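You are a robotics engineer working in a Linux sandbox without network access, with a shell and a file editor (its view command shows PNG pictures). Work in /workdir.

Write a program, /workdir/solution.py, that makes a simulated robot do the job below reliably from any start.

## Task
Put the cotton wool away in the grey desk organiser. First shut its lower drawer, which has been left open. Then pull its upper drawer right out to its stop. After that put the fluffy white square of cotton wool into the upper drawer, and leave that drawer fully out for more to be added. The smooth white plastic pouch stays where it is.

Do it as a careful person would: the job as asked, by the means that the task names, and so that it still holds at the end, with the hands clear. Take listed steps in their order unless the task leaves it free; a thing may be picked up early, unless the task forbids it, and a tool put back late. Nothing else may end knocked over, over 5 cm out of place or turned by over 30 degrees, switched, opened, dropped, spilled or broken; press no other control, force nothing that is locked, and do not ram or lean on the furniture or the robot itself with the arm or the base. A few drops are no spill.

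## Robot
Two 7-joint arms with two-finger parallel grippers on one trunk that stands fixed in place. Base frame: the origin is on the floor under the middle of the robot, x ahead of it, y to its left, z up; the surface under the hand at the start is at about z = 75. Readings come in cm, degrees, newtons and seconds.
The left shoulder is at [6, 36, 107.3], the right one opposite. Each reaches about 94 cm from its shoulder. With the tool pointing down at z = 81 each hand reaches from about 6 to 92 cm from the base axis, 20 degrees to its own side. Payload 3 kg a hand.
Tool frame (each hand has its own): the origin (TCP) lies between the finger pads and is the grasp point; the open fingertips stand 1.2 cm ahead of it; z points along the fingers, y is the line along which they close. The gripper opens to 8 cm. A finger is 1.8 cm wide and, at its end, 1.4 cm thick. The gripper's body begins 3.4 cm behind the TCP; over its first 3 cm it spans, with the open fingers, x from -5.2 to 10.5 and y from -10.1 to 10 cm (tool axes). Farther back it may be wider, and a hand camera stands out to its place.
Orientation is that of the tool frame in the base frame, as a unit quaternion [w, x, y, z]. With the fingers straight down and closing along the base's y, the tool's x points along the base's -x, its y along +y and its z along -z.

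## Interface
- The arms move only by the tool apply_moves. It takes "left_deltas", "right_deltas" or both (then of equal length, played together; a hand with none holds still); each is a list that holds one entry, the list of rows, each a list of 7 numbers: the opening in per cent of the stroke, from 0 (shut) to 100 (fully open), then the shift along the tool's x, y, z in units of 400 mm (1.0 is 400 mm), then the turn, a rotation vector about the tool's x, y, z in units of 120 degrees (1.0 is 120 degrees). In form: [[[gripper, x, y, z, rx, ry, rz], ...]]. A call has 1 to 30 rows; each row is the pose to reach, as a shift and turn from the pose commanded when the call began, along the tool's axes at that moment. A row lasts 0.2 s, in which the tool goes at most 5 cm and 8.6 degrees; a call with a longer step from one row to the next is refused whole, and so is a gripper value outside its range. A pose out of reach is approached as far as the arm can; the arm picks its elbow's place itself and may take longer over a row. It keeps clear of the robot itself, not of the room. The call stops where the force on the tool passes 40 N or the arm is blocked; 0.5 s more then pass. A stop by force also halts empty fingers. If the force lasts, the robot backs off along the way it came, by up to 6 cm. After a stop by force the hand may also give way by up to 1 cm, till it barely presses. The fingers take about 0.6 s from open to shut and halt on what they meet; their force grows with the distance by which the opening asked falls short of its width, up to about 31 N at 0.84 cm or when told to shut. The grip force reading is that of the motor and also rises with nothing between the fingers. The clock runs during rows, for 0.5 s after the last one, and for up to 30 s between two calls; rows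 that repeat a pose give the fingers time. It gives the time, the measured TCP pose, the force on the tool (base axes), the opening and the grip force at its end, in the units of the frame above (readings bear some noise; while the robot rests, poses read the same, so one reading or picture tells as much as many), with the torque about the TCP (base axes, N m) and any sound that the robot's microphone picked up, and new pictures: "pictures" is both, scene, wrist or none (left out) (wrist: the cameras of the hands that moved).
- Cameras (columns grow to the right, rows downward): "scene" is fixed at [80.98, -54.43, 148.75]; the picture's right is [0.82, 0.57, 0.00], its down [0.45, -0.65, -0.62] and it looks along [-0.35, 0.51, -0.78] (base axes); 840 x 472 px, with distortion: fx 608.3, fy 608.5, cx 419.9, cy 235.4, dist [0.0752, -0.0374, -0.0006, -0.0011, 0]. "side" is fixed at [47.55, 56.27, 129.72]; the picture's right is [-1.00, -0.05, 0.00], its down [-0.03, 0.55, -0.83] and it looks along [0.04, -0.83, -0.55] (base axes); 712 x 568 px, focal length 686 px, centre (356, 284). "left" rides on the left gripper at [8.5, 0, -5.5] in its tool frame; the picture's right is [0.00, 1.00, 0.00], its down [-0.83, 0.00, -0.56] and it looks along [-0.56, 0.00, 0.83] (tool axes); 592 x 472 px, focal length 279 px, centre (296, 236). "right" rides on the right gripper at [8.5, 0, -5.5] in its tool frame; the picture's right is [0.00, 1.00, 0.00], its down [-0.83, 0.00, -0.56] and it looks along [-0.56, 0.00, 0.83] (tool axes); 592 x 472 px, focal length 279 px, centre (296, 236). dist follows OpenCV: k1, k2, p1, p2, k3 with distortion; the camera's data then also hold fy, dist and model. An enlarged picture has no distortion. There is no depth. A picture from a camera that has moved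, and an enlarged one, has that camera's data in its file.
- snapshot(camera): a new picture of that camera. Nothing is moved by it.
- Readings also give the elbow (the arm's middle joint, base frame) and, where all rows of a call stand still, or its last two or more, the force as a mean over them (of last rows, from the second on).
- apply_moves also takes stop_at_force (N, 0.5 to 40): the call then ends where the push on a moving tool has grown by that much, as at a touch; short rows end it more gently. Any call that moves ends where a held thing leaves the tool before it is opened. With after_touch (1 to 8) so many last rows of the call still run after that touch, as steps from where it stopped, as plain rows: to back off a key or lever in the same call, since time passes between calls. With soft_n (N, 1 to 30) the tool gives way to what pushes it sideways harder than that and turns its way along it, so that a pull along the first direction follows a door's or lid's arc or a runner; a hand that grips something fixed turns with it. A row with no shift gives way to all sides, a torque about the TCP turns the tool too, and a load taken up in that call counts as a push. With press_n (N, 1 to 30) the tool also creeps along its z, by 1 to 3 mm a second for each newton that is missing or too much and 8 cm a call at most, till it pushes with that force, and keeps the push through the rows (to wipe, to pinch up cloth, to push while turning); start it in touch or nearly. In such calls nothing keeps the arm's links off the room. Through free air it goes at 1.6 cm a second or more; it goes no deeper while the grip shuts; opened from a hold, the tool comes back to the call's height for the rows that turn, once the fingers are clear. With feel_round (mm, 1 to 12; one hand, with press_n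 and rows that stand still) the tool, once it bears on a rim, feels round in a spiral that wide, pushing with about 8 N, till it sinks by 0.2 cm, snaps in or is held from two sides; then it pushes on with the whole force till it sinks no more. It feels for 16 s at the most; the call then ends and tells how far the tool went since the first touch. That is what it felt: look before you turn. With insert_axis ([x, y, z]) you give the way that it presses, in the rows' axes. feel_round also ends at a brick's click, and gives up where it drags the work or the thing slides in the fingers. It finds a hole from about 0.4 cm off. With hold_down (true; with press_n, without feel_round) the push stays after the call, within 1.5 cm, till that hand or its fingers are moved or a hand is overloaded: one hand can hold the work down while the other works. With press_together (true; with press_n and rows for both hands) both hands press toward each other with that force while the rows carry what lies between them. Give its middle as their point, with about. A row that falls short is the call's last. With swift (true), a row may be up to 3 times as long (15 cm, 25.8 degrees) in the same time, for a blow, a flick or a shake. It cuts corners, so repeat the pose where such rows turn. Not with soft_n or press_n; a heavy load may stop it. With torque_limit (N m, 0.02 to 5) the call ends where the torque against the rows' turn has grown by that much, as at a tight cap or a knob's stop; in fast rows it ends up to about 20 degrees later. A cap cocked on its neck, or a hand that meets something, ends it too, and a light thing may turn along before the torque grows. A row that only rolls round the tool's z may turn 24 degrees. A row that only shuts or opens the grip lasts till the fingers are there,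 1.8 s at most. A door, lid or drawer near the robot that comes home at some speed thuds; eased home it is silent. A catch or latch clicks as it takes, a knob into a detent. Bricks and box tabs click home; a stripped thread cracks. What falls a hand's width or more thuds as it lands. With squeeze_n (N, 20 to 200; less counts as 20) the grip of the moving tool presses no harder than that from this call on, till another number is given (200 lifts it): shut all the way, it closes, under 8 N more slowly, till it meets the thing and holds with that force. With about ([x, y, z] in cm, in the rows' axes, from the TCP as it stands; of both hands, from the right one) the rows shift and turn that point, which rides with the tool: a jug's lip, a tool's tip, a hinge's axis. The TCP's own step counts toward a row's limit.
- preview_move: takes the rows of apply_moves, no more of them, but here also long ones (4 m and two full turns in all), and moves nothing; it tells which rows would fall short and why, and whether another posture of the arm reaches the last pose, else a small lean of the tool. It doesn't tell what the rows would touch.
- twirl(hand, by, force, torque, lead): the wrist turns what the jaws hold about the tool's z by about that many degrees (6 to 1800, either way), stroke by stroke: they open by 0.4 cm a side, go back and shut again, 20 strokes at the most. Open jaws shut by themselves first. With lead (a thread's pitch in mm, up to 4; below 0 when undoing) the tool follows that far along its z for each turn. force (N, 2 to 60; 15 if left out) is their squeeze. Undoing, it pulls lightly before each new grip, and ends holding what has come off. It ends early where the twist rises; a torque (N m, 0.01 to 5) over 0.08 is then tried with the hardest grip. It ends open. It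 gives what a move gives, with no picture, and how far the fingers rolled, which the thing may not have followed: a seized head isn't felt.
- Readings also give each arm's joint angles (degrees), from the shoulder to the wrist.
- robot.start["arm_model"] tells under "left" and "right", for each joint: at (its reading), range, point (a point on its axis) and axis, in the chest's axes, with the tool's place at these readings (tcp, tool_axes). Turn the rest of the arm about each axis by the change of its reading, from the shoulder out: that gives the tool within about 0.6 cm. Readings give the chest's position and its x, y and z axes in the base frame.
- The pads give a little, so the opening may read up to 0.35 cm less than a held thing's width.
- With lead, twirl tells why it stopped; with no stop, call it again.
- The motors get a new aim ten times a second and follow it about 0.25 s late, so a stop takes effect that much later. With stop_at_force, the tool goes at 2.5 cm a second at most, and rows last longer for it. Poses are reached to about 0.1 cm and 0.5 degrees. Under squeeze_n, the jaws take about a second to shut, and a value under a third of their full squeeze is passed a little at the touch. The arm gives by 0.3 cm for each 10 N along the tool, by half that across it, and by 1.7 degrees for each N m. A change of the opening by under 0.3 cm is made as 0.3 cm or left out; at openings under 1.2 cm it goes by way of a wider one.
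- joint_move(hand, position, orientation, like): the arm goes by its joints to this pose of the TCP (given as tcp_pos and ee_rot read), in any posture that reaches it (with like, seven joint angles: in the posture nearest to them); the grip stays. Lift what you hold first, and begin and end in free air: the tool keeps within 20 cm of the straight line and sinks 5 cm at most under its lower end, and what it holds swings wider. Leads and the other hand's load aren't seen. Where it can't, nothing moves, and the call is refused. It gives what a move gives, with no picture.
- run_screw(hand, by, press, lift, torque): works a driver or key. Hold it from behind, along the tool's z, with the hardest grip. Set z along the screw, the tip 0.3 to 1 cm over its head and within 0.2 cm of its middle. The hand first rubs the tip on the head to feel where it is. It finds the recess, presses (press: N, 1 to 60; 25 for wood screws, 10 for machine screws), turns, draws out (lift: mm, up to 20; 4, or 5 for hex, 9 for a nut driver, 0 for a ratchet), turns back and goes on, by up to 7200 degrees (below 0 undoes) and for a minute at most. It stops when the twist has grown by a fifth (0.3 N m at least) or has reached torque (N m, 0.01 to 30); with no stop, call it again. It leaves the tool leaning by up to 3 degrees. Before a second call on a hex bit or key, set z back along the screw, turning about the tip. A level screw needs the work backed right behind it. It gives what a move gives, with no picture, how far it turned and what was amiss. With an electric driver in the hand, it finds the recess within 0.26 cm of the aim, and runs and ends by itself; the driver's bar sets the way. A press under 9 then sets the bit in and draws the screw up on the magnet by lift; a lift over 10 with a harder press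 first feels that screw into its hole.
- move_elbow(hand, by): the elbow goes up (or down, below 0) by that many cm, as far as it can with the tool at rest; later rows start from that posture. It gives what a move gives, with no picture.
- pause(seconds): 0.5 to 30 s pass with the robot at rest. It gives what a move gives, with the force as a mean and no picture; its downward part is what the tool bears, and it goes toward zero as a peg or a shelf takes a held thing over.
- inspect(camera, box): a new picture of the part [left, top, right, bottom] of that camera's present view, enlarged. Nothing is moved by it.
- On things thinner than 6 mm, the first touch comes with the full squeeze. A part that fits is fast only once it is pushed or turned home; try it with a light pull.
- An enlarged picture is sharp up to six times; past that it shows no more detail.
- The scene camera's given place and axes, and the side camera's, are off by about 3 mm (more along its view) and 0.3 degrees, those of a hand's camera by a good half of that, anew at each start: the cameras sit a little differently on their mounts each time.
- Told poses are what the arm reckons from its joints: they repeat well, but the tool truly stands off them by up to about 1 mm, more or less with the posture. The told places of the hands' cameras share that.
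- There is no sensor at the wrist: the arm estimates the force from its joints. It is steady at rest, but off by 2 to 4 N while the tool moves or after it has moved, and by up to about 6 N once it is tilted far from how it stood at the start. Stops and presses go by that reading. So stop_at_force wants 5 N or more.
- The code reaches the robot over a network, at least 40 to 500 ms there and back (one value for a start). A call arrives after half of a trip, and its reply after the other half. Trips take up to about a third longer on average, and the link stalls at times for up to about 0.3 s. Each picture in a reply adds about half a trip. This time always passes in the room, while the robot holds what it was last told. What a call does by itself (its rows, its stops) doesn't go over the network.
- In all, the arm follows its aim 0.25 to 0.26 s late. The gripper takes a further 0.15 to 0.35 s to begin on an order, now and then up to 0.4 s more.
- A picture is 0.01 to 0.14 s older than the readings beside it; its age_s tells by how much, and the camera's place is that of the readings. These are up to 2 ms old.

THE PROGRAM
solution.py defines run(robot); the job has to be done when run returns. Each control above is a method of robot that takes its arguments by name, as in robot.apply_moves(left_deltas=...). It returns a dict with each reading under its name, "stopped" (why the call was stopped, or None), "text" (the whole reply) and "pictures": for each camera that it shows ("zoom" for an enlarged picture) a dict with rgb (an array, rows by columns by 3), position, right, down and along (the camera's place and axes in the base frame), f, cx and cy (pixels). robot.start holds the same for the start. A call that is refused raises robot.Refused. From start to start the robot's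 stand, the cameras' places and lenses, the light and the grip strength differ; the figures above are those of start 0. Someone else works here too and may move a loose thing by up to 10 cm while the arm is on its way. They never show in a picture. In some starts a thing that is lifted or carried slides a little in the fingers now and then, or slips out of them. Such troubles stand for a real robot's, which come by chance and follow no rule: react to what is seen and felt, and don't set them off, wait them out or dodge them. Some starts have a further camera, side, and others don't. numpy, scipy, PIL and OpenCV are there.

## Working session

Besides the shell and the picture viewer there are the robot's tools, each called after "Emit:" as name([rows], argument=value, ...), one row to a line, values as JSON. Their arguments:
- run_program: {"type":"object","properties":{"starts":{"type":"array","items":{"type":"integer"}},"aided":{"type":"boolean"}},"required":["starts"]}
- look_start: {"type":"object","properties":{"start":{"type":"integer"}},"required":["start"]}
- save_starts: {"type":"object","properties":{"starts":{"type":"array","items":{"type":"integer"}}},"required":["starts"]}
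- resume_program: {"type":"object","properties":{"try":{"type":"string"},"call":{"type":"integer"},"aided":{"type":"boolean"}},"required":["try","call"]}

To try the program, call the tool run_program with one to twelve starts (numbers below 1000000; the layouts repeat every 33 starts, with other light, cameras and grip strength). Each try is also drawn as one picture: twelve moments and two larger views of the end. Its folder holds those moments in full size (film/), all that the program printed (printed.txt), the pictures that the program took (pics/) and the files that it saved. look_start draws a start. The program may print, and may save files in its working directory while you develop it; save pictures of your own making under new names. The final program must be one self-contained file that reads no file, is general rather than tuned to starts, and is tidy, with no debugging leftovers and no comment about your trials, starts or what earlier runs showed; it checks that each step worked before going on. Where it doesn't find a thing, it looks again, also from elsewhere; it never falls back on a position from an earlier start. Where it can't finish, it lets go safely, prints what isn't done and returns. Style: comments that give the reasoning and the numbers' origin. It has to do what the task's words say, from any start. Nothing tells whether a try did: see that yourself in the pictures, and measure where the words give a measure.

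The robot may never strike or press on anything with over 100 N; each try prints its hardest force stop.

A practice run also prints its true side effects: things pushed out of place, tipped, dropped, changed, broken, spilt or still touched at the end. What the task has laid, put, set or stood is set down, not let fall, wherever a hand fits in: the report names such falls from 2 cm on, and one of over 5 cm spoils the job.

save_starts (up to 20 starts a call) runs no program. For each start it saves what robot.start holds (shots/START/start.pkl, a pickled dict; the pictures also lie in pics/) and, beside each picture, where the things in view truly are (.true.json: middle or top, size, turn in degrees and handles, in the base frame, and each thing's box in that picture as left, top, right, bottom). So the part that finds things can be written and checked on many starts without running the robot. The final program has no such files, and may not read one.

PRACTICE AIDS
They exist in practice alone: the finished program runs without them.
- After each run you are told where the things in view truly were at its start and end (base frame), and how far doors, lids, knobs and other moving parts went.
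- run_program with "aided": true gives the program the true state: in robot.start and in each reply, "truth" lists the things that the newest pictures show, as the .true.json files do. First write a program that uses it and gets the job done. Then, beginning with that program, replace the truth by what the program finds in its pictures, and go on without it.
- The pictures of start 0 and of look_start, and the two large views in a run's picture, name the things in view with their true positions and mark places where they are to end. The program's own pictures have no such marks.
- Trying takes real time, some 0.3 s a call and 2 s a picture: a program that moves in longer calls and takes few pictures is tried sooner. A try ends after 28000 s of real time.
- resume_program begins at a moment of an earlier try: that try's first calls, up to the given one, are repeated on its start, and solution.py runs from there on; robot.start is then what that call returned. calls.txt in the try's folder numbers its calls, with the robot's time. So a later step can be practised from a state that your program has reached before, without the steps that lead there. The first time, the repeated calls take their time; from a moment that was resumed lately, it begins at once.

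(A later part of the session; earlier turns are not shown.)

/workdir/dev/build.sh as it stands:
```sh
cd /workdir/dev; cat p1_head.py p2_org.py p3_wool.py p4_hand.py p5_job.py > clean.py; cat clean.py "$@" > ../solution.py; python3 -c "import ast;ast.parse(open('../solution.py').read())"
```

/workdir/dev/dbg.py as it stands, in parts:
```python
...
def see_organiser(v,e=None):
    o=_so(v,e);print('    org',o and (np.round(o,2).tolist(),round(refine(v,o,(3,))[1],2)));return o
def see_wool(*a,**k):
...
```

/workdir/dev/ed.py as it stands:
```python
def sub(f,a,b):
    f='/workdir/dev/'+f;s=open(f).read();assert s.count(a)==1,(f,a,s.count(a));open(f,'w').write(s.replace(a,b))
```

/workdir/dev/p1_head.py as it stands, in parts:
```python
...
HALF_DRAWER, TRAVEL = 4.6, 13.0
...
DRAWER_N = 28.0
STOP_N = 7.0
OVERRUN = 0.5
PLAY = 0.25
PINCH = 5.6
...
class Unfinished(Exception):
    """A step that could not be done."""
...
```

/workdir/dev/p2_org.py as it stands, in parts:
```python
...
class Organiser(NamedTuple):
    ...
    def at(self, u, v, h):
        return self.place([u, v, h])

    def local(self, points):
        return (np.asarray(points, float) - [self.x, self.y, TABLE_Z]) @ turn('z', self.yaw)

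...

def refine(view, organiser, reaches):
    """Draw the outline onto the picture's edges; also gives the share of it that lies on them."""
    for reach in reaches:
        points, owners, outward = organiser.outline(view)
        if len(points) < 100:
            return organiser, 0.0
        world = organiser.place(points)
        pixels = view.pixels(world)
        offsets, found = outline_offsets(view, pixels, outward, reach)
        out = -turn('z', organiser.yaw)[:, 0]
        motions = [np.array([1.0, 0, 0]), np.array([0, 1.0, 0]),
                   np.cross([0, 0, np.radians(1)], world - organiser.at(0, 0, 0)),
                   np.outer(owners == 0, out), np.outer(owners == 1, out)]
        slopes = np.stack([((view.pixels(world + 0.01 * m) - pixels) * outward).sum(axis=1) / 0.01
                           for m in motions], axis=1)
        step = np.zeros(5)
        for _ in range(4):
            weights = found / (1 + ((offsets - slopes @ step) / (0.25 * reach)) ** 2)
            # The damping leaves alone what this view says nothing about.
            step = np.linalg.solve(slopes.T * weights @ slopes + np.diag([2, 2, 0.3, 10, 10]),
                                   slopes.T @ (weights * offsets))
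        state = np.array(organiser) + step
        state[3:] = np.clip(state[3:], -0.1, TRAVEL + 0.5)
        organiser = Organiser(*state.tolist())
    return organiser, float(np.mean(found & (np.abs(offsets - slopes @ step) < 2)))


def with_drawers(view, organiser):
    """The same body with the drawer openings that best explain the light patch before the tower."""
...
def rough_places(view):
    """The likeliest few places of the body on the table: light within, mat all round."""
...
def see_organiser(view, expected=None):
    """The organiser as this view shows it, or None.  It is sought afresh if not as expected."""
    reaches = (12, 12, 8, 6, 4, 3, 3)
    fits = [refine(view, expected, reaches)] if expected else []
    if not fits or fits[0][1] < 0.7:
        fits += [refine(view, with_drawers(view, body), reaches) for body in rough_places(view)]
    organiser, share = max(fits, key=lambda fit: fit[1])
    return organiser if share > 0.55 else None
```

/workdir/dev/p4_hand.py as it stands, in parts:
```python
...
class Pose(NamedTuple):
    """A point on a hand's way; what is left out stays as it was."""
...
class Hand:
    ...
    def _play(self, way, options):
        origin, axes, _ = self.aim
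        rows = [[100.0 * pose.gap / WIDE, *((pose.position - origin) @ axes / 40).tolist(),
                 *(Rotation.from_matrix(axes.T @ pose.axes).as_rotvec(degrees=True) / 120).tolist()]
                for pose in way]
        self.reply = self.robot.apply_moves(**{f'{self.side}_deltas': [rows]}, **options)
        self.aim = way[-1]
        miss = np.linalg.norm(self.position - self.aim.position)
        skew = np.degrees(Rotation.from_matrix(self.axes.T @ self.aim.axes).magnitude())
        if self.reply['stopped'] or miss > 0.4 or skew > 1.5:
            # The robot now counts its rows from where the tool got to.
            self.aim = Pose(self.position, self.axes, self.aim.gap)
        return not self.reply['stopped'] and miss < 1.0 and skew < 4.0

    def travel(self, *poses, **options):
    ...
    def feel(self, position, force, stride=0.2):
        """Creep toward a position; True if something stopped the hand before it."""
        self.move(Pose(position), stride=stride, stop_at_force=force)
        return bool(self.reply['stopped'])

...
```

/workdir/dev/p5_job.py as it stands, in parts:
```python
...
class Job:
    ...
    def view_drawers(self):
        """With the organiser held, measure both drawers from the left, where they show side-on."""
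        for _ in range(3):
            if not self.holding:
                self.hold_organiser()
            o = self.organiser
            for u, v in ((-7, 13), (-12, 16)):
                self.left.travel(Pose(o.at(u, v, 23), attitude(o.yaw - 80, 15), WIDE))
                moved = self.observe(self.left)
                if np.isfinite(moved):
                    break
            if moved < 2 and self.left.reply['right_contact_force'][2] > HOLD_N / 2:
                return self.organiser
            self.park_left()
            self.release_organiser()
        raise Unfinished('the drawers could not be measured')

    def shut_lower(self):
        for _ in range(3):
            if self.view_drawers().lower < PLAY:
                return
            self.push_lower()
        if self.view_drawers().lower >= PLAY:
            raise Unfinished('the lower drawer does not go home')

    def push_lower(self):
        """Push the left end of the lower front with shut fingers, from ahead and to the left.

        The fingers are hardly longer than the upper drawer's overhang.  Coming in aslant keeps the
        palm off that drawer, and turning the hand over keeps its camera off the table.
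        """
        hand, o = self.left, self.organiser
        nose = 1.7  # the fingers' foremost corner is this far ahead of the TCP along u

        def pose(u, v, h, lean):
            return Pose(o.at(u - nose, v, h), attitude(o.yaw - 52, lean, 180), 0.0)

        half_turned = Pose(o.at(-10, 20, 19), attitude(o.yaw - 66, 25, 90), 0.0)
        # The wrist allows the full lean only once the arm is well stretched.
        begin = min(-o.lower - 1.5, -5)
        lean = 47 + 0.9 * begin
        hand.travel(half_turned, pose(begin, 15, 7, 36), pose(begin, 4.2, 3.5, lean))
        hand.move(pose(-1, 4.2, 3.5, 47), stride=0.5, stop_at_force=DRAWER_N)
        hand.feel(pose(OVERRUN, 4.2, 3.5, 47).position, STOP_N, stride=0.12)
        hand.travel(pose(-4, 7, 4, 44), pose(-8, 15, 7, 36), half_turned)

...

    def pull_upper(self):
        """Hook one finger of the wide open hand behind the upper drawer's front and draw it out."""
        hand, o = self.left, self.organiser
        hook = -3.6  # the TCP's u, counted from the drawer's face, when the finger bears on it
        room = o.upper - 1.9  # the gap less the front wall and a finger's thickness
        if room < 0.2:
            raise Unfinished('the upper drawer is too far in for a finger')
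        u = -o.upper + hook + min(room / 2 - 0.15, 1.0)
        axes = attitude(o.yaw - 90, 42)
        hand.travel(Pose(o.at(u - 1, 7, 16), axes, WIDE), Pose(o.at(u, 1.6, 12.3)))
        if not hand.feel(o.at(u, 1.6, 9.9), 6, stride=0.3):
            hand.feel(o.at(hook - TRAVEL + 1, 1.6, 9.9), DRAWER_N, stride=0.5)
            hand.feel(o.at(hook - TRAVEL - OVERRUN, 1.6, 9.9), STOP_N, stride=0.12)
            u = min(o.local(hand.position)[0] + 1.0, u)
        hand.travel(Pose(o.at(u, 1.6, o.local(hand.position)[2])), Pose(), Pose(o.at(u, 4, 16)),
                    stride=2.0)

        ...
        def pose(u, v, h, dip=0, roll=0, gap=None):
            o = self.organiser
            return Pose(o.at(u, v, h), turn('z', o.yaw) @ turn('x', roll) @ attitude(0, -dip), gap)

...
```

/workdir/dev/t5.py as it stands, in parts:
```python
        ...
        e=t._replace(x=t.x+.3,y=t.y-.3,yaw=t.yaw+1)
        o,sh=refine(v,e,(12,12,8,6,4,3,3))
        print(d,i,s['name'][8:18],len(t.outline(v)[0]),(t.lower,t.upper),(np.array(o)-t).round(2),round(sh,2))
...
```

```bash
cd /workdir; for s in 8 11 4; do sed -n '13,32p' runs/014_start$s/log.txt | cut -c1-230; echo; done; cd dev; python3 t5.py '014*' | grep view_d
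```

```text
9 11.1 hold_organiser<view_drawers r [70.9, -18.66, 88.04] F [0.7, 0.1, 0.0] g 0.0  [1, 31, 14, 108, -20, 30, -59]
10 13.9 feel<hold_organiser r [70.92, -18.69, 86.67] F [1.0, 0.9, 0.8] g 0.0  [1, 33, 13, 108, -21, 29, -58] stopped in row 10 (right hand): FELT
11 15.4 hold_organiser<view_drawers r [70.99, -18.67, 86.48] F [-4.9, -1.4, 25.5] g 0.0  [1, 33, 13, 107, -21, 28, -58]
12 18.6 view_drawers<shut_lower l [55.02, -3.5, 98.13] F [1.8, -0.5, 0.6] g 8.0  [27, 15, 9, 116, 12, 38, -52]
13 shot 4 observe<view_drawers [9.0, 3.0] ([40.5, 0.5, 75.5], 75.7)
    org ([61.91, -16.7, -0.91, 9.0, 2.97], 0.92)
14 24.4 push_lower<shut_lower l [49.83, -12.34, 78.6] F [3.4, -1.1, 2.1] g 0.0  [40, 43, 6, 121, -3, -22, -186]
15 29.2 push_lower<shut_lower l [59.37, -12.49, 78.58] F [1.4, -2.1, -1.0] g 0.0 ('RF', [-3.3, -1.3, 25.8]) [28, 54, 11, 106, -15, -25, -185]
16 32.9 feel<push_lower l [60.44, -12.45, 78.59] F [0.7, -2.7, -0.4] g 0.0 ('RF', [0.4, -0.7, 25.9]) [27, 55, 12, 104, -16, -24, -184] stopped in row 13 (left hand): FELT
17 36.8 push_lower<shut_lower l [52.29, 3.42, 94.03] F [2.0, -0.5, 1.6] g 0.0  [-16, 13, 50, 137, 16, 14, -140]
18 39.6 view_drawers<shut_lower l [55.21, -3.67, 98.01] F [0.3, 0.5, 0.2] g 7.98  [11, 17, 26, 115, 4, 38, -47]
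19 shot 5 observe<view_drawers [0.0, 3.0] ([40.5, 0.5, 75.5], 75.7)
    org None
20 42.5 view_drawers<shut_lower l [50.28, -0.64, 97.99] F [0.8, -1.7, -0.1] g 7.98  [9, 7, 29, 127, 10, 35, -51]
21 shot 6 observe<view_drawers [0.0, 3.0] ([40.5, 0.5, 75.5], 75.7)
    org ([62.15, -16.61, -1.32, 10.1, 2.99], 0.57)
22 48.8 push_lower<shut_lower l [49.02, -12.14, 78.48] F [3.2, -1.7, 0.8] g 0.0  [40, 43, 7, 122, -2, -21, -187]
23 54.1 push_lower<shut_lower l [59.64, -12.49, 78.56] F [2.7, -2.5, 0.4] g 0.0 ('RF', [0.2, -0.7, 26.1]) [27, 54, 12, 105, -16, -24, -185]
24 56.9 feel<push_lower l [60.41, -12.46, 78.56] F [0.0, -1.7, 3.1] g 0.0 ('RF', [0.6, -0.7, 25.9]) [26, 55, 12, 104, -17, -23, -185] stopped in row 10 (left hand): FELT
25 60.6 push_lower<shut_lower l [52.63, 3.5, 93.95] F [2.2, -2.3, 0.7] g 0.0  [-15, 13, 49, 136, 16, 15, -140]

9 10.6 hold_organiser<view_drawers r [84.49, -20.27, 88.05] F [1.9, 0.2, 3.2] g 0.0  [0, 54, 18, 68, -21, 48, -74]
10 13.4 feel<hold_organiser r [84.4, -20.23, 86.62] F [2.6, -0.6, 3.8] g 0.0  [0, 55, 18, 68, -21, 47, -74] stopped in row 11 (right hand): FELT
11 14.9 hold_organiser<view_drawers r [84.51, -20.21, 86.45] F [-3.2, -2.0, 23.1] g 0.0  [0, 56, 18, 67, -21, 46, -74]
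12 18.5 view_drawers<shut_lower l [66.89, -7.01, 97.85] F [1.9, 0.3, 0.4] g 8.0  [31, 34, 2, 85, 11, 48, -47]
13 shot 4 observe<view_drawers [9.0, 3.0] ([52.0, -4.5, 75.5], 75.7)
    org ([75.64, -19.09, 5.64, 9.27, 3.21], 0.91)
14 24.2 push_lower<shut_lower l [62.66, -16.13, 78.33] F [2.6, -0.9, -0.1] g 0.0  [36, 56, 4, 92, -22, -5, -166]
15 28.9 push_lower<shut_lower l [72.36, -15.13, 78.29] F [1.0, -0.4, -3.1] g 0.0 ('RF', [-0.1, -1.4, 26.0]) [24, 71, 15, 70, -28, -5, -174]
16 31.6 feel<push_lower l [73.22, -15.04, 78.3] F [1.1, -1.0, 1.3] g 0.0 ('RF', [-0.8, -1.9, 25.2]) [23, 72, 16, 68, -28, -4, -175] stopped in row 10 (left hand): FELT
17 35.2 push_lower<shut_lower l [63.68, -0.23, 93.99] F [1.6, -0.7, 0.2] g 0.0  [6, 26, 25, 113, 5, 21, -127]
18 37.9 view_drawers<shut_lower l [67.4, -6.85, 98.02] F [2.7, 0.3, -0.7] g 8.0  [28, 35, 5, 85, 8, 49, -46]
19 shot 5 observe<view_drawers [0.0, 3.0] ([52.0, -4.5, 75.5], 75.7)
    org None
20 39.7 view_drawers<shut_lower l [62.12, -4.31, 97.96] F [3.0, -0.6, 0.1] g 8.0  [29, 24, 4, 102, 11, 42, -47]
21 shot 6 observe<view_drawers [0.0, 3.0] ([52.0, -4.5, 75.5], 75.7)
    org ([75.67, -18.98, 5.36, 9.43, 3.15], 0.59)
22 45.8 push_lower<shut_lower l [62.76, -15.95, 78.47] F [2.2, 0.6, -0.4] g 0.0  [34, 56, 4, 91, -26, -5, -163]
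23 50.6 push_lower<shut_lower l [72.64, -15.04, 78.51] F [2.2, -1.4, -0.7] g 0.0 ('RF', [-0.8, -1.9, 25.3]) [24, 71, 15, 70, -26, -6, -176]
24 53.3 feel<push_lower l [73.34, -15.01, 78.53] F [0.1, -0.9, 0.3] g 0.0 ('RF', [2.1, -0.5, 24.7]) [23, 72, 16, 68, -26, -4, -177] stopped in row 10 (left hand): FELT
25 56.9 push_lower<shut_lower l [63.92, 0.05, 94.0] F [1.3, 0.4, -0.7] g 0.0  [7, 26, 24, 113, 7, 21, -129]

9 10.9 hold_organiser<view_drawers r [77.66, -24.56, 87.99] F [-1.4, -0.4, -0.2] g 0.0  [-2, 39, 13, 94, -19, 36, -62]
10 13.6 feel<hold_organiser r [77.68, -24.67, 86.68] F [-1.0, 0.3, 1.1] g 0.0  [-2, 41, 13, 93, -19, 35, -62] stopped in row 10 (right hand): FELT
11 15.1 hold_organiser<view_drawers r [77.69, -24.63, 86.47] F [-7.6, -2.8, 24.6] g 0.0  [-2, 41, 13, 93, -19, 35, -62]
12 18.6 view_drawers<shut_lower l [63.26, -7.92, 97.92] F [-0.3, 1.0, -1.0] g 8.02  [32, 31, 3, 91, 13, 49, -58]
13 shot 4 observe<view_drawers [9.0, 3.0] ([49.4, -2.4, 75.5], 75.7)
    org ([69.07, -21.69, -6.67, 9.07, 3.06], 0.9)
14 24.4 push_lower<shut_lower l [57.33, -15.93, 78.34] F [-0.6, 0.7, 0.4] g 0.0  [28, 53, 14, 102, -18, -9, -185]
15 29.1 push_lower<shut_lower l [66.72, -17.0, 78.16] F [-4.1, 0.5, -2.6] g 0.0 ('RF', [-3.4, -1.6, 25.5]) [17, 68, 26, 81, -27, -7, -191]
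16 32.8 feel<push_lower l [68.0, -17.34, 78.44] F [-2.8, -0.9, -2.2] g 0.0 ('RF', [1.7, -3.2, 24.5]) [16, 70, 28, 77, -27, -4, -192] heard: thud stopped in row 15 (left hand): FELT
17 37.2 push_lower<shut_lower l [61.26, -0.65, 93.96] F [-1.4, 0.5, 0.5] g 0.0  [-3, 27, 37, 116, 4, 23, -138]
18 39.9 view_drawers<shut_lower l [63.37, -7.93, 98.01] F [-0.3, 1.7, 0.0] g 8.02  [22, 31, 15, 91, 4, 48, -54]
19 shot 5 observe<view_drawers [0.0, 3.0] ([49.4, -2.4, 75.5], 75.7)
    org None
20 41.8 view_drawers<shut_lower l [58.72, -4.37, 97.89] F [0.1, 0.5, -0.3] g 8.02  [19, 21, 17, 107, 8, 42, -57]
21 shot 6 observe<view_drawers [0.0, 3.0] ([49.4, -2.4, 75.5], 75.7)
    org ([69.4, -21.76, -7.12, 9.24, 3.07], 0.59)
22 47.9 push_lower<shut_lower l [57.54, -16.12, 78.53] F [-0.2, 0.3, 0.9] g 0.0  [27, 53, 13, 101, -29, -9, -176]
23 52.6 push_lower<shut_lower l [67.19, -17.26, 78.52] F [-1.8, -0.1, 0.0] g 0.0 ('RF', [1.5, -3.6, 25.9]) [16, 70, 27, 78, -36, -6, -184]
24 55.8 feel<push_lower l [68.01, -17.41, 78.54] F [-3.6, 0.5, -0.8] g 0.0 ('RF', [1.9, -3.6, 25.5]) [14, 72, 29, 76, -37, -4, -186] stopped in row 13 (left hand): FELT
25 59.5 push_lower<shut_lower l [61.93, -0.74, 94.0] F [0.0, 0.5, 0.2] g 0.0  [-6, 29, 39, 114, 0, 24, -135]

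014_start11 4 view_drawe 209 (9.0, 3.0) [ 0.13  0.11 -0.13  0.27  0.21] 0.91
014_start11 5 view_drawe 144 (0.0, 3.0) [0.05 0.14 0.02 0.   0.1 ] 0.97
014_start11 6 view_drawe 135 (0.0, 3.0) [ 0.03  0.19 -0.13  0.    0.06] 1.0
014_start11 7 view_drawe 144 (0.0, 3.0) [0.09 0.02 0.43 0.   0.1 ] 0.97
014_start11 8 view_drawe 134 (0.0, 3.0) [0.06 0.07 0.27 0.   0.07] 1.0
014_start11 9 view_drawe 143 (0.0, 3.0) [0.07 0.04 0.27 0.   0.12] 0.96
014_start11 10 view_drawe 134 (0.0, 3.0) [-0.    0.09  0.21  0.    0.08] 1.0
014_start4 4 view_drawe 209 (9.0, 3.0) [-0.05  0.04 -0.33  0.07  0.06] 0.9
014_start4 5 view_drawe 147 (0.0, 3.0) [-0.05 -0.02  0.01  0.    0.05] 0.94
014_start4 6 view_drawe 175 (0.0, 3.0) [-0.09  0.03 -0.17  0.    0.01] 1.0
014_start4 7 view_drawe 146 (0.0, 3.0) [-0.07 -0.01  0.04  0.    0.04] 0.97
014_start4 8 view_drawe 136 (0.0, 3.0) [-0.02 -0.05 -0.11  0.    0.04] 1.0
014_start4 9 view_drawe 146 (0.0, 3.0) [-0.03 -0.04  0.04  0.    0.04] 0.96
014_start4 10 view_drawe 135 (0.0, 3.0) [-0.02 -0.02 -0.12  0.    0.04] 1.0
014_start8 4 view_drawe 210 (9.0, 3.0) [-0.09  0.11  0.23  0.   -0.03] 0.92
014_start8 5 view_drawe 145 (0.0, 3.0) [ 0.01  0.07 -0.08  0.   -0.01] 0.95
014_start8 6 view_drawe 135 (0.0, 3.0) [-0.02  0.11 -0.28  0.    0.  ] 1.0
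014_start8 7 view_drawe 142 (0.0, 3.0) [-0.02  0.08 -0.16  0.   -0.01] 0.97
014_start8 8 view_drawe 141 (0.0, 3.0) [-0.02  0.1  -0.11  0.   -0.02] 0.96
```

View /workdir/dev/m.png

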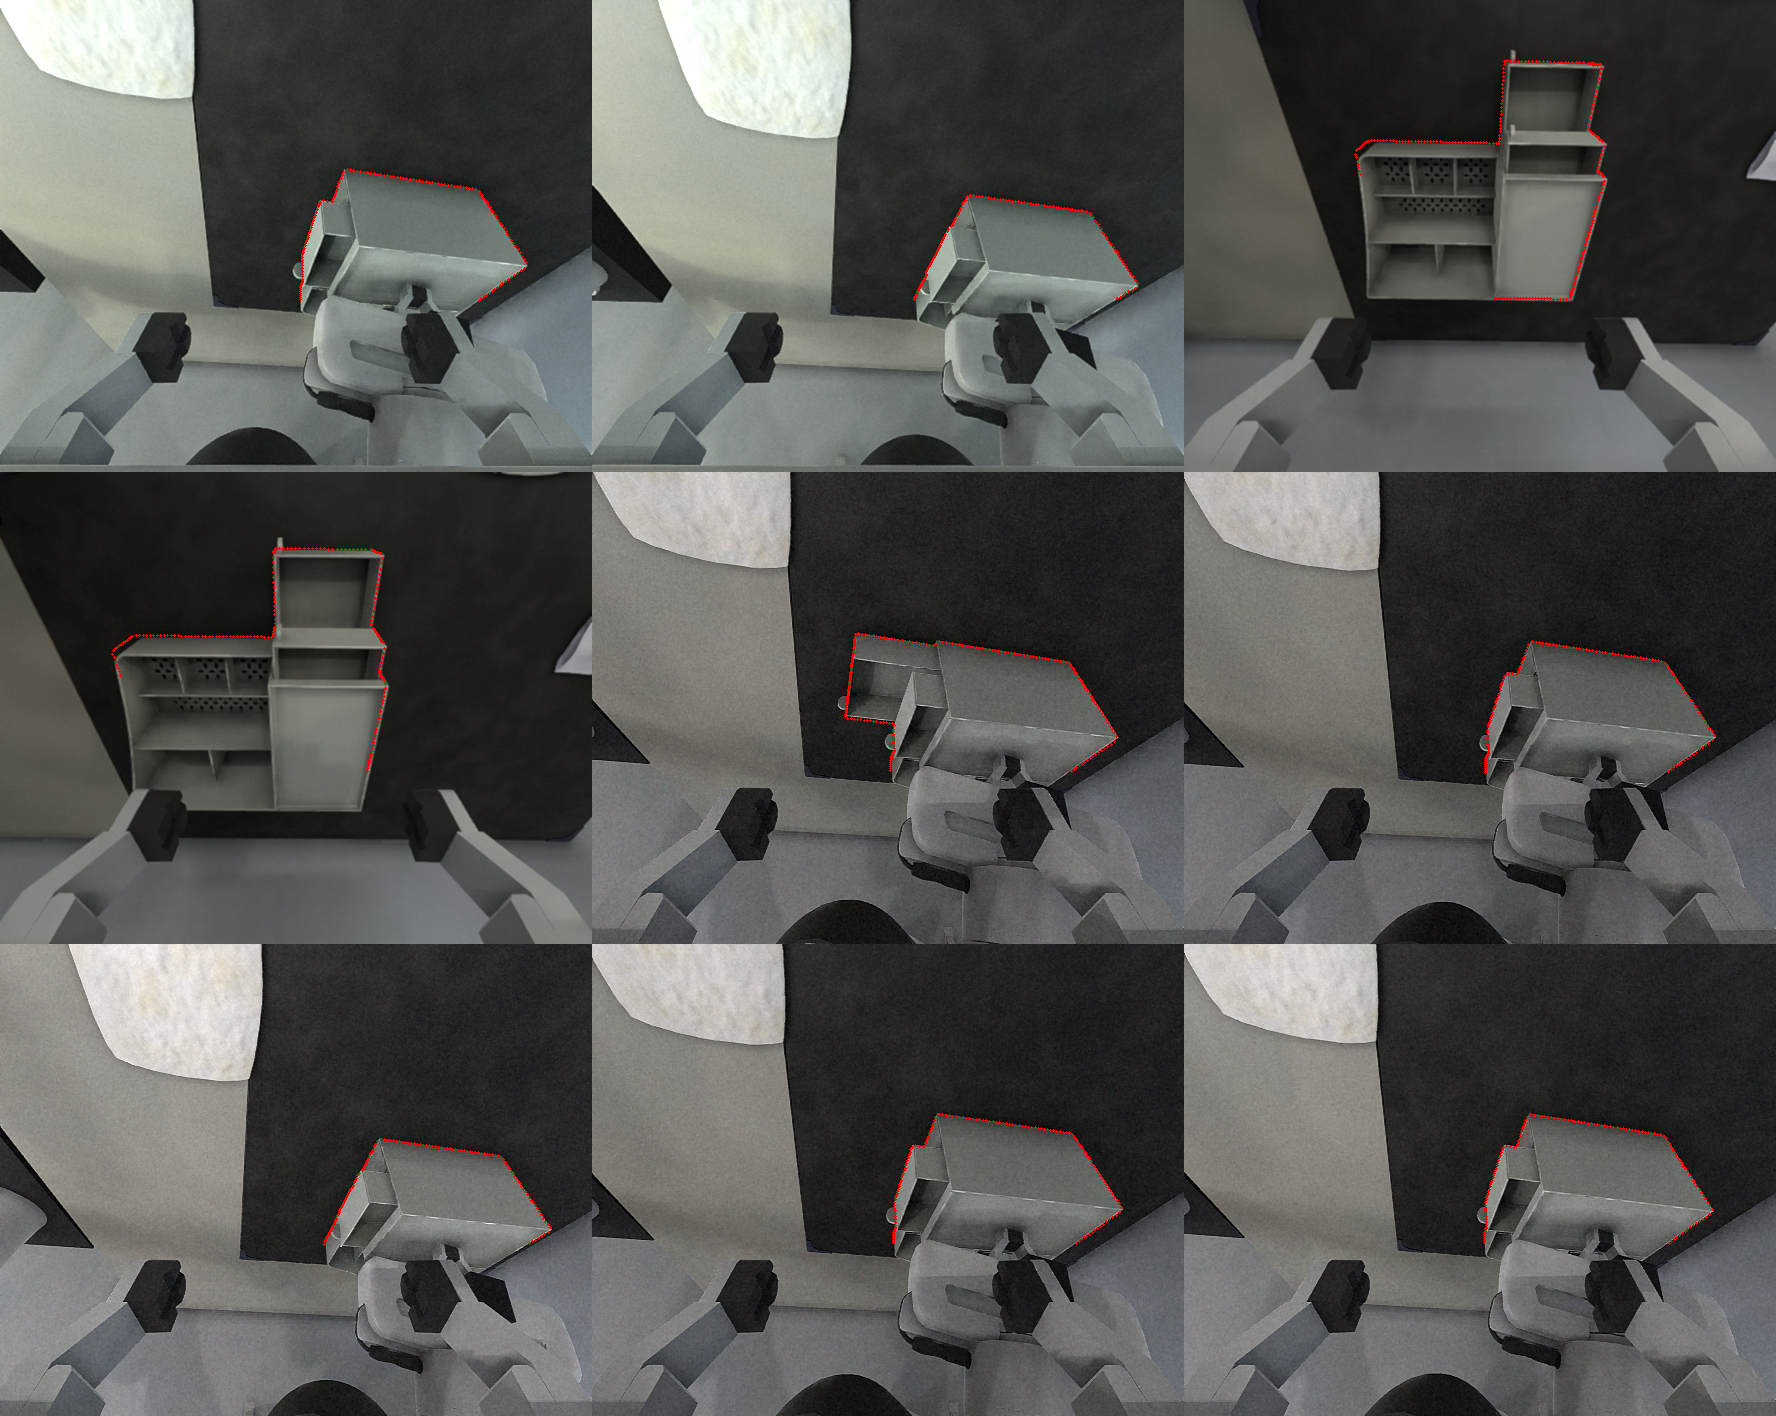

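```bash
cd /workdir/dev; python3 - <<'E'
from ed import sub
sub('p2_org.py',"""    reaches = (12, 12, 8, 6, 4, 3, 3)
    fits = [refine(view, expected, reaches)] if expected else []
    if not fits or fits[0][1] < 0.7:
        fits += [refine(view, with_drawers(view, body), reaches) for body in rough_places(view)]
    organiser, share = max(fits, key=lambda fit: fit[1])
    return organiser if share > 0.55 else None
""","""    fits = [refine(view, expected), refine(view, with_drawers(view, expected))] if expected else []
    if not fits or max(fits)[0] < 0.75:
        fits += [refine(view, with_drawers(view, body)) for body in rough_places(view)]
    share, organiser = max(fits)
    return organiser if share > 0.65 else None
""")
sub('p2_org.py','''def refine(view, organiser, reaches):
    """Draw the outline onto the picture's edges; also gives the share of it that lies on them."""
    for reach in reaches:''','''def refine(view, organiser):
    """Draw the outline onto the picture's edges; gives the share that lies on them, and the fit."""
    # A shut drawer adds nothing to the outline, so begin with it ajar: the picture has to shut it.
    organiser = organiser._replace(lower=max(organiser.lower, 0.7), upper=max(organiser.upper, 0.7))
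    for reach in (12, 12, 8, 6, 4, 3, 3):''')
sub('p2_org.py',"return organiser, 0.0","return 0.0, organiser")
sub('p2_org.py',"return organiser, float(np.mean(found & (np.abs(offsets - slopes @ step) < 2)))","return float(np.mean(found & (np.abs(offsets - slopes @ step) < 2))), organiser")
sub('dbg.py',"round(refine(v,o,(3,))[1],2)","round(refine(v,o)[0],2)")
sub('t5.py',"o,sh=refine(v,e,(12,12,8,6,4,3,3))","sh,o=refine(v,e)")
sub('p4_hand.py',"""        if self.reply['stopped'] or miss > 0.4 or skew > 1.5:
            # The robot now counts its rows from where the tool got to.
            self.aim = Pose(self.position, self.axes, self.aim.gap)
        return not self.reply['stopped'] and miss < 1.0 and skew < 4.0
""","""        arrived = not self.reply['stopped'] and miss < 1.0 and skew < 4.0
        # Under a push the arm gives a little.  Any other miss means that the robot now counts its
        # rows from where the tool got to.
        if not arrived or ('stop_at_force' not in options and (miss > 0.3 or skew > 1.2)):
            self.aim = Pose(self.position, self.axes, self.aim.gap)
        return arrived
""")
sub('p5_job.py',"""        hand.feel(pose(OVERRUN, 4.2, 3.5, 47).position, STOP_N, stride=0.12)
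""","""        self.ease_to_stop(-nose, 4.2, 3.5, firmness)
""")
sub('p5_job.py',"""            hand.feel(o.at(hook - TRAVEL - OVERRUN, 1.6, 9.9), STOP_N, stride=0.12)
""","""            self.ease_to_stop(hook - TRAVEL, 1.6, 9.9, firmness)
""")
sub('p5_job.py',"""    def shut_lower(self):
        for _ in range(3):
            if self.view_drawers().lower < PLAY:
                return
            self.push_lower()
        if self.view_drawers().lower >= PLAY:
            raise Unfinished('the lower drawer does not go home')

    def push_lower(self):""",'''    def ease_to_stop(self, u, v, h, firmness):
        """End a drawer's stroke by feel; its stop is expected with the left TCP at (u, v, h)."""
        hand, o = self.left, self.organiser
        way = np.sign(u - o.local(hand.position)[0])
        for force in STOP_FORCES[firmness:]:
            hand.feel(o.at(u + way * OVERRUN, v, h), force, stride=0.1)
            # Stopped well short, it has met a stiff runner and not yet the stop.
            if way * (u - o.local(hand.position)[0]) < PLAY:
                return

    def shut_lower(self):
        self.view_drawers()
        for firmness in range(3):
            self.push_lower(firmness)
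            if self.view_drawers().lower < PLAY:
                return
        raise Unfinished('the lower drawer does not go home')

    def push_lower(self, firmness):''')
sub('p5_job.py',"""        for _ in range(3):
            self.pull_upper()""","""        for firmness in range(3):
            self.pull_upper(firmness)""")
sub('p5_job.py',"def pull_upper(self):","def pull_upper(self, firmness):")
sub('p1_head.py',"STOP_N = 7.0","STOP_FORCES = (7.0, 13.0, 20.0, 28.0)")
sub('p1_head.py',"PLAY = 0.25","PLAY = 0.3")
E
sh build.sh dbg.py;python3 t5.py '014*' | grep view_d
```

```text
014_start11 4 view_drawe 209 (9.0, 3.0) [ 0.13  0.11 -0.13  0.27  0.21] 0.91
014_start11 5 view_drawe 144 (0.0, 3.0) [ 0.1   0.15 -0.12  0.24  0.15] 0.97
014_start11 6 view_drawe 135 (0.0, 3.0) [ 0.02  0.2  -0.15  0.23  0.06] 1.0
014_start11 7 view_drawe 144 (0.0, 3.0) [0.14 0.04 0.26 0.26 0.16] 0.96
014_start11 8 view_drawe 134 (0.0, 3.0) [0.14 0.09 0.03 0.32 0.16] 1.0
014_start11 9 view_drawe 143 (0.0, 3.0) [0.13 0.05 0.11 0.27 0.18] 0.96
014_start11 10 view_drawe 134 (0.0, 3.0) [ 0.07  0.11 -0.02  0.31  0.16] 0.99
014_start4 4 view_drawe 209 (9.0, 3.0) [-0.05  0.04 -0.33  0.07  0.06] 0.9
014_start4 5 view_drawe 147 (0.0, 3.0) [-0.05 -0.02  0.    0.15  0.05] 0.94
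014_start4 6 view_drawe 175 (0.0, 3.0) [-0.09  0.03 -0.19  0.2   0.01] 1.0
014_start4 7 view_drawe 146 (0.0, 3.0) [-0.07 -0.01  0.04  0.13  0.04] 0.97
014_start4 8 view_drawe 136 (0.0, 3.0) [-0.02 -0.05 -0.11  0.2   0.04] 1.0
014_start4 9 view_drawe 146 (0.0, 3.0) [-0.03 -0.04  0.04  0.13  0.04] 0.96
014_start4 10 view_drawe 135 (0.0, 3.0) [-0.02 -0.02 -0.12  0.2   0.04] 1.0
014_start8 4 view_drawe 210 (9.0, 3.0) [-0.09  0.11  0.23  0.   -0.03] 0.92
014_start8 5 view_drawe 145 (0.0, 3.0) [ 0.01  0.07 -0.08  0.09 -0.01] 0.95
014_start8 6 view_drawe 135 (0.0, 3.0) [-0.02  0.12 -0.28  0.17  0.  ] 1.0
014_start8 7 view_drawe 142 (0.0, 3.0) [-0.02  0.08 -0.16  0.09 -0.01] 0.97
014_start8 8 view_drawe 141 (0.0, 3.0) [-0.02  0.1  -0.11  0.08 -0.02] 0.96
```

Emit:
run_program(starts=[8,11,4], aided=true)

```text
start 8: the program ran to its end; ended at 48 s after 23 calls; force stops 0; side effects: organiser is still touched; picture: runs/015_start8/film.png
truly, at the start (base frame, cm): lower organiser drawer middle [60.9, -16.8, 76.7], slid to 9.0 (shut 0.0, open 13.0); upper organiser drawer middle [66.9, -16.9, 81.7], slid to 3.0 (shut 0.0, open 13.0); cotton wool middle [40.5, 0.5, 75.5], its own corners [[34.5, 7.1, 75.2], [34.3, -5.9, 75.3], [46.6, -6.2, 75.2], [46.7, 7.0, 75.2]], 100% lying open; upper organiser drawer inside top [67.0, -16.9, 80.6], turned -91.0 degrees; clear tape middle [58.3, 13.6, 75.9]; white plastic pouch middle [58.5, 20.3, 75.6]; desk organiser middle [70.1, -25.1, 80.5], turned -91.0 degrees
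truly, at the end (base frame, cm): lower organiser drawer middle [70.2, -16.9, 76.7], slid to 0.0 (shut 0.0, open 13.0); upper organiser drawer middle [67.3, -16.8, 81.7], slid to 2.95 (shut 0.0, open 13.0); cotton wool middle [40.5, 0.5, 75.5], its own corners [[34.5, 7.1, 75.2], [34.3, -5.9, 75.3], [46.6, -6.2, 75.2], [46.7, 7.0, 75.2]], 100% lying open; upper organiser drawer inside top [67.4, -16.8, 80.6], turned -91.0 degrees; desk organiser middle [70.4, -25.1, 80.5], turned -91.0 degrees; white plastic pouch middle [58.5, 20.3, 75.6]
truly, parts that move: lower organiser drawer slides from 0 (shut) to 130 (open) mm: 90 at the start, -0 to 90 on the way, 0 at the end; upper organiser drawer slides from 0 (shut) to 130 (open) mm: 30 at the start, 29.5 to 30 on the way, 29.5 at the end
23 48.2 view_drawers<open_upper l [56.09  [-1, 41, 46, 110, 24, 16, -82] left hand out of reach, approached as far as the arm can: row 1 (row 1: the arm would meet the other arm; short by 2.9 cm and 7.0 degrees)
Not done: the left hand did not get wher Not done: the left hand did not get where it was sent

start 11: the program ran to its end; ended at 41 s after 20 calls; force stops 0; side effects: organiser is still touched; picture: runs/015_start11/film.png
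truly, at the start (base frame, cm): lower organiser drawer middle [74.3, -19.3, 76.7], slid to 9.0 (shut 0.0, open 13.0); upper organiser drawer middle [80.3, -18.7, 81.7], slid to 3.0 (shut 0.0, open 13.0); cotton wool middle [52.0, -4.5, 75.5], its own corners [[45.3, 1.3, 75.2], [46.6, -11.7, 75.3], [58.9, -10.5, 75.2], [57.5, 2.7, 75.2]], 100% lying open; upper organiser drawer inside top [80.4, -18.7, 80.6], turned -84.0 degrees; desk organiser middle [84.4, -26.5, 80.5], turned -84.0 degrees; clear tape middle [68.1, 10.6, 75.9]; white plastic pouch middle [67.5, 17.2, 75.6]
truly, at the end (base frame, cm): lower organiser drawer middle [83.6, -18.3, 76.7], slid to 0.0 (shut 0.0, open 13.0); upper organiser drawer middle [80.6, -18.6, 81.7], slid to 3.0 (shut 0.0, open 13.0); cotton wool middle [52.0, -4.5, 75.5], its own corners [[45.3, 1.3, 75.2], [46.6, -11.7, 75.3], [58.9, -10.5, 75.2], [57.5, 2.7, 75.2]], 100% lying open; desk organiser middle [84.7, -26.4, 80.5], turned -84.0 degrees; clear tape middle [68.1, 10.6, 75.9]; white plastic pouch middle [67.5, 17.2, 75.6]
truly, parts that move: lower organiser drawer slides from 0 (shut) to 130 (open) mm: 90 at the start, -0 to 90 on the way, 0 at the end; upper organiser drawer slides from 0 (shut) to 130 (open) mm: 30 at the start, 30 to 30 on the way, 30 at the end
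20 41.2 pull_upper<open_upper l [67.5, - 0  [28, 36, 5, 86, 15, 44, -53] left hand out of reach, approached as far as the arm can: row 1 (row 1: the arm would meet the other arm; short by 0.6 cm and 2.0 degrees)
Not done: the left hand did not get wher Not done: the left hand did not get where it was sent

start 4: the program ran to its end; ended at 47 s after 22 calls; force stops 0; side effects: organiser is still touched; picture: runs/015_start4/film.png
truly, at the start (base frame, cm): lower organiser drawer middle [68.0, -21.6, 76.7], slid to 9.0 (shut 0.0, open 13.0); upper organiser drawer middle [74.0, -22.3, 81.7], slid to 3.0 (shut 0.0, open 13.0); cotton wool middle [49.4, -2.4, 75.5], its own corners [[44.1, 4.7, 75.2], [42.6, -8.2, 75.3], [54.8, -9.7, 75.2], [56.3, 3.4, 75.2]], 100% lying open; upper organiser drawer inside top [74.1, -22.3, 80.6], turned -96.0 degrees; desk organiser middle [76.4, -30.8, 80.5], turned -96.0 degrees; clear tape middle [68.4, 8.9, 75.9]; white plastic pouch middle [69.2, 15.5, 75.6]
truly, at the end (base frame, cm): lower organiser drawer middle [77.3, -22.6, 76.7], slid to 0.0 (shut 0.0, open 13.0); upper organiser drawer middle [74.3, -22.3, 81.7], slid to 3.0 (shut 0.0, open 13.0); cotton wool middle [49.4, -2.4, 75.5], its own corners [[44.1, 4.7, 75.2], [42.6, -8.2, 75.3], [54.8, -9.7, 75.2], [56.3, 3.4, 75.2]], 100% lying open; upper organiser drawer inside top [74.4, -22.2, 80.6], turned -97.0 degrees; desk organiser middle [76.7, -30.7, 80.5], turned -97.0 degrees; clear tape middle [68.4, 8.9, 75.9]; white plastic pouch middle [69.2, 15.5, 75.6]
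truly, parts that move: lower organiser drawer slides from 0 (shut) to 130 (open) mm: 90 at the start, -0 to 90 on the way, 0 at the end; upper organiser drawer slides from 0 (shut) to 130 (open) mm: 30 at the start, 30 to 30 on the way, 30 at the end
16 33.1 feel<ease_to_stop l [67.96, -17. <ease_to_stop l [67.96, -17.09, 78.24] F [-4.8, 2.1, -0.9] g 0.0 ('RF', [0.0, -1.0, 24.2]) [15, 71, 28, 77, -35, -4, -186] heard: thud stopped in row 15 (left hand): FELT
22 46.8 pull_upper<open_upper l [63.53,    [13, 52, 34, 83, 21, 31, -82] left hand out of reach, approached as far as the arm can: row 6 (row 6: the arm would meet the other arm; short by 1.6 cm and 0.0 degrees)
Not done: the left hand did not get wher Not done: the left hand did not get where it was sent
```

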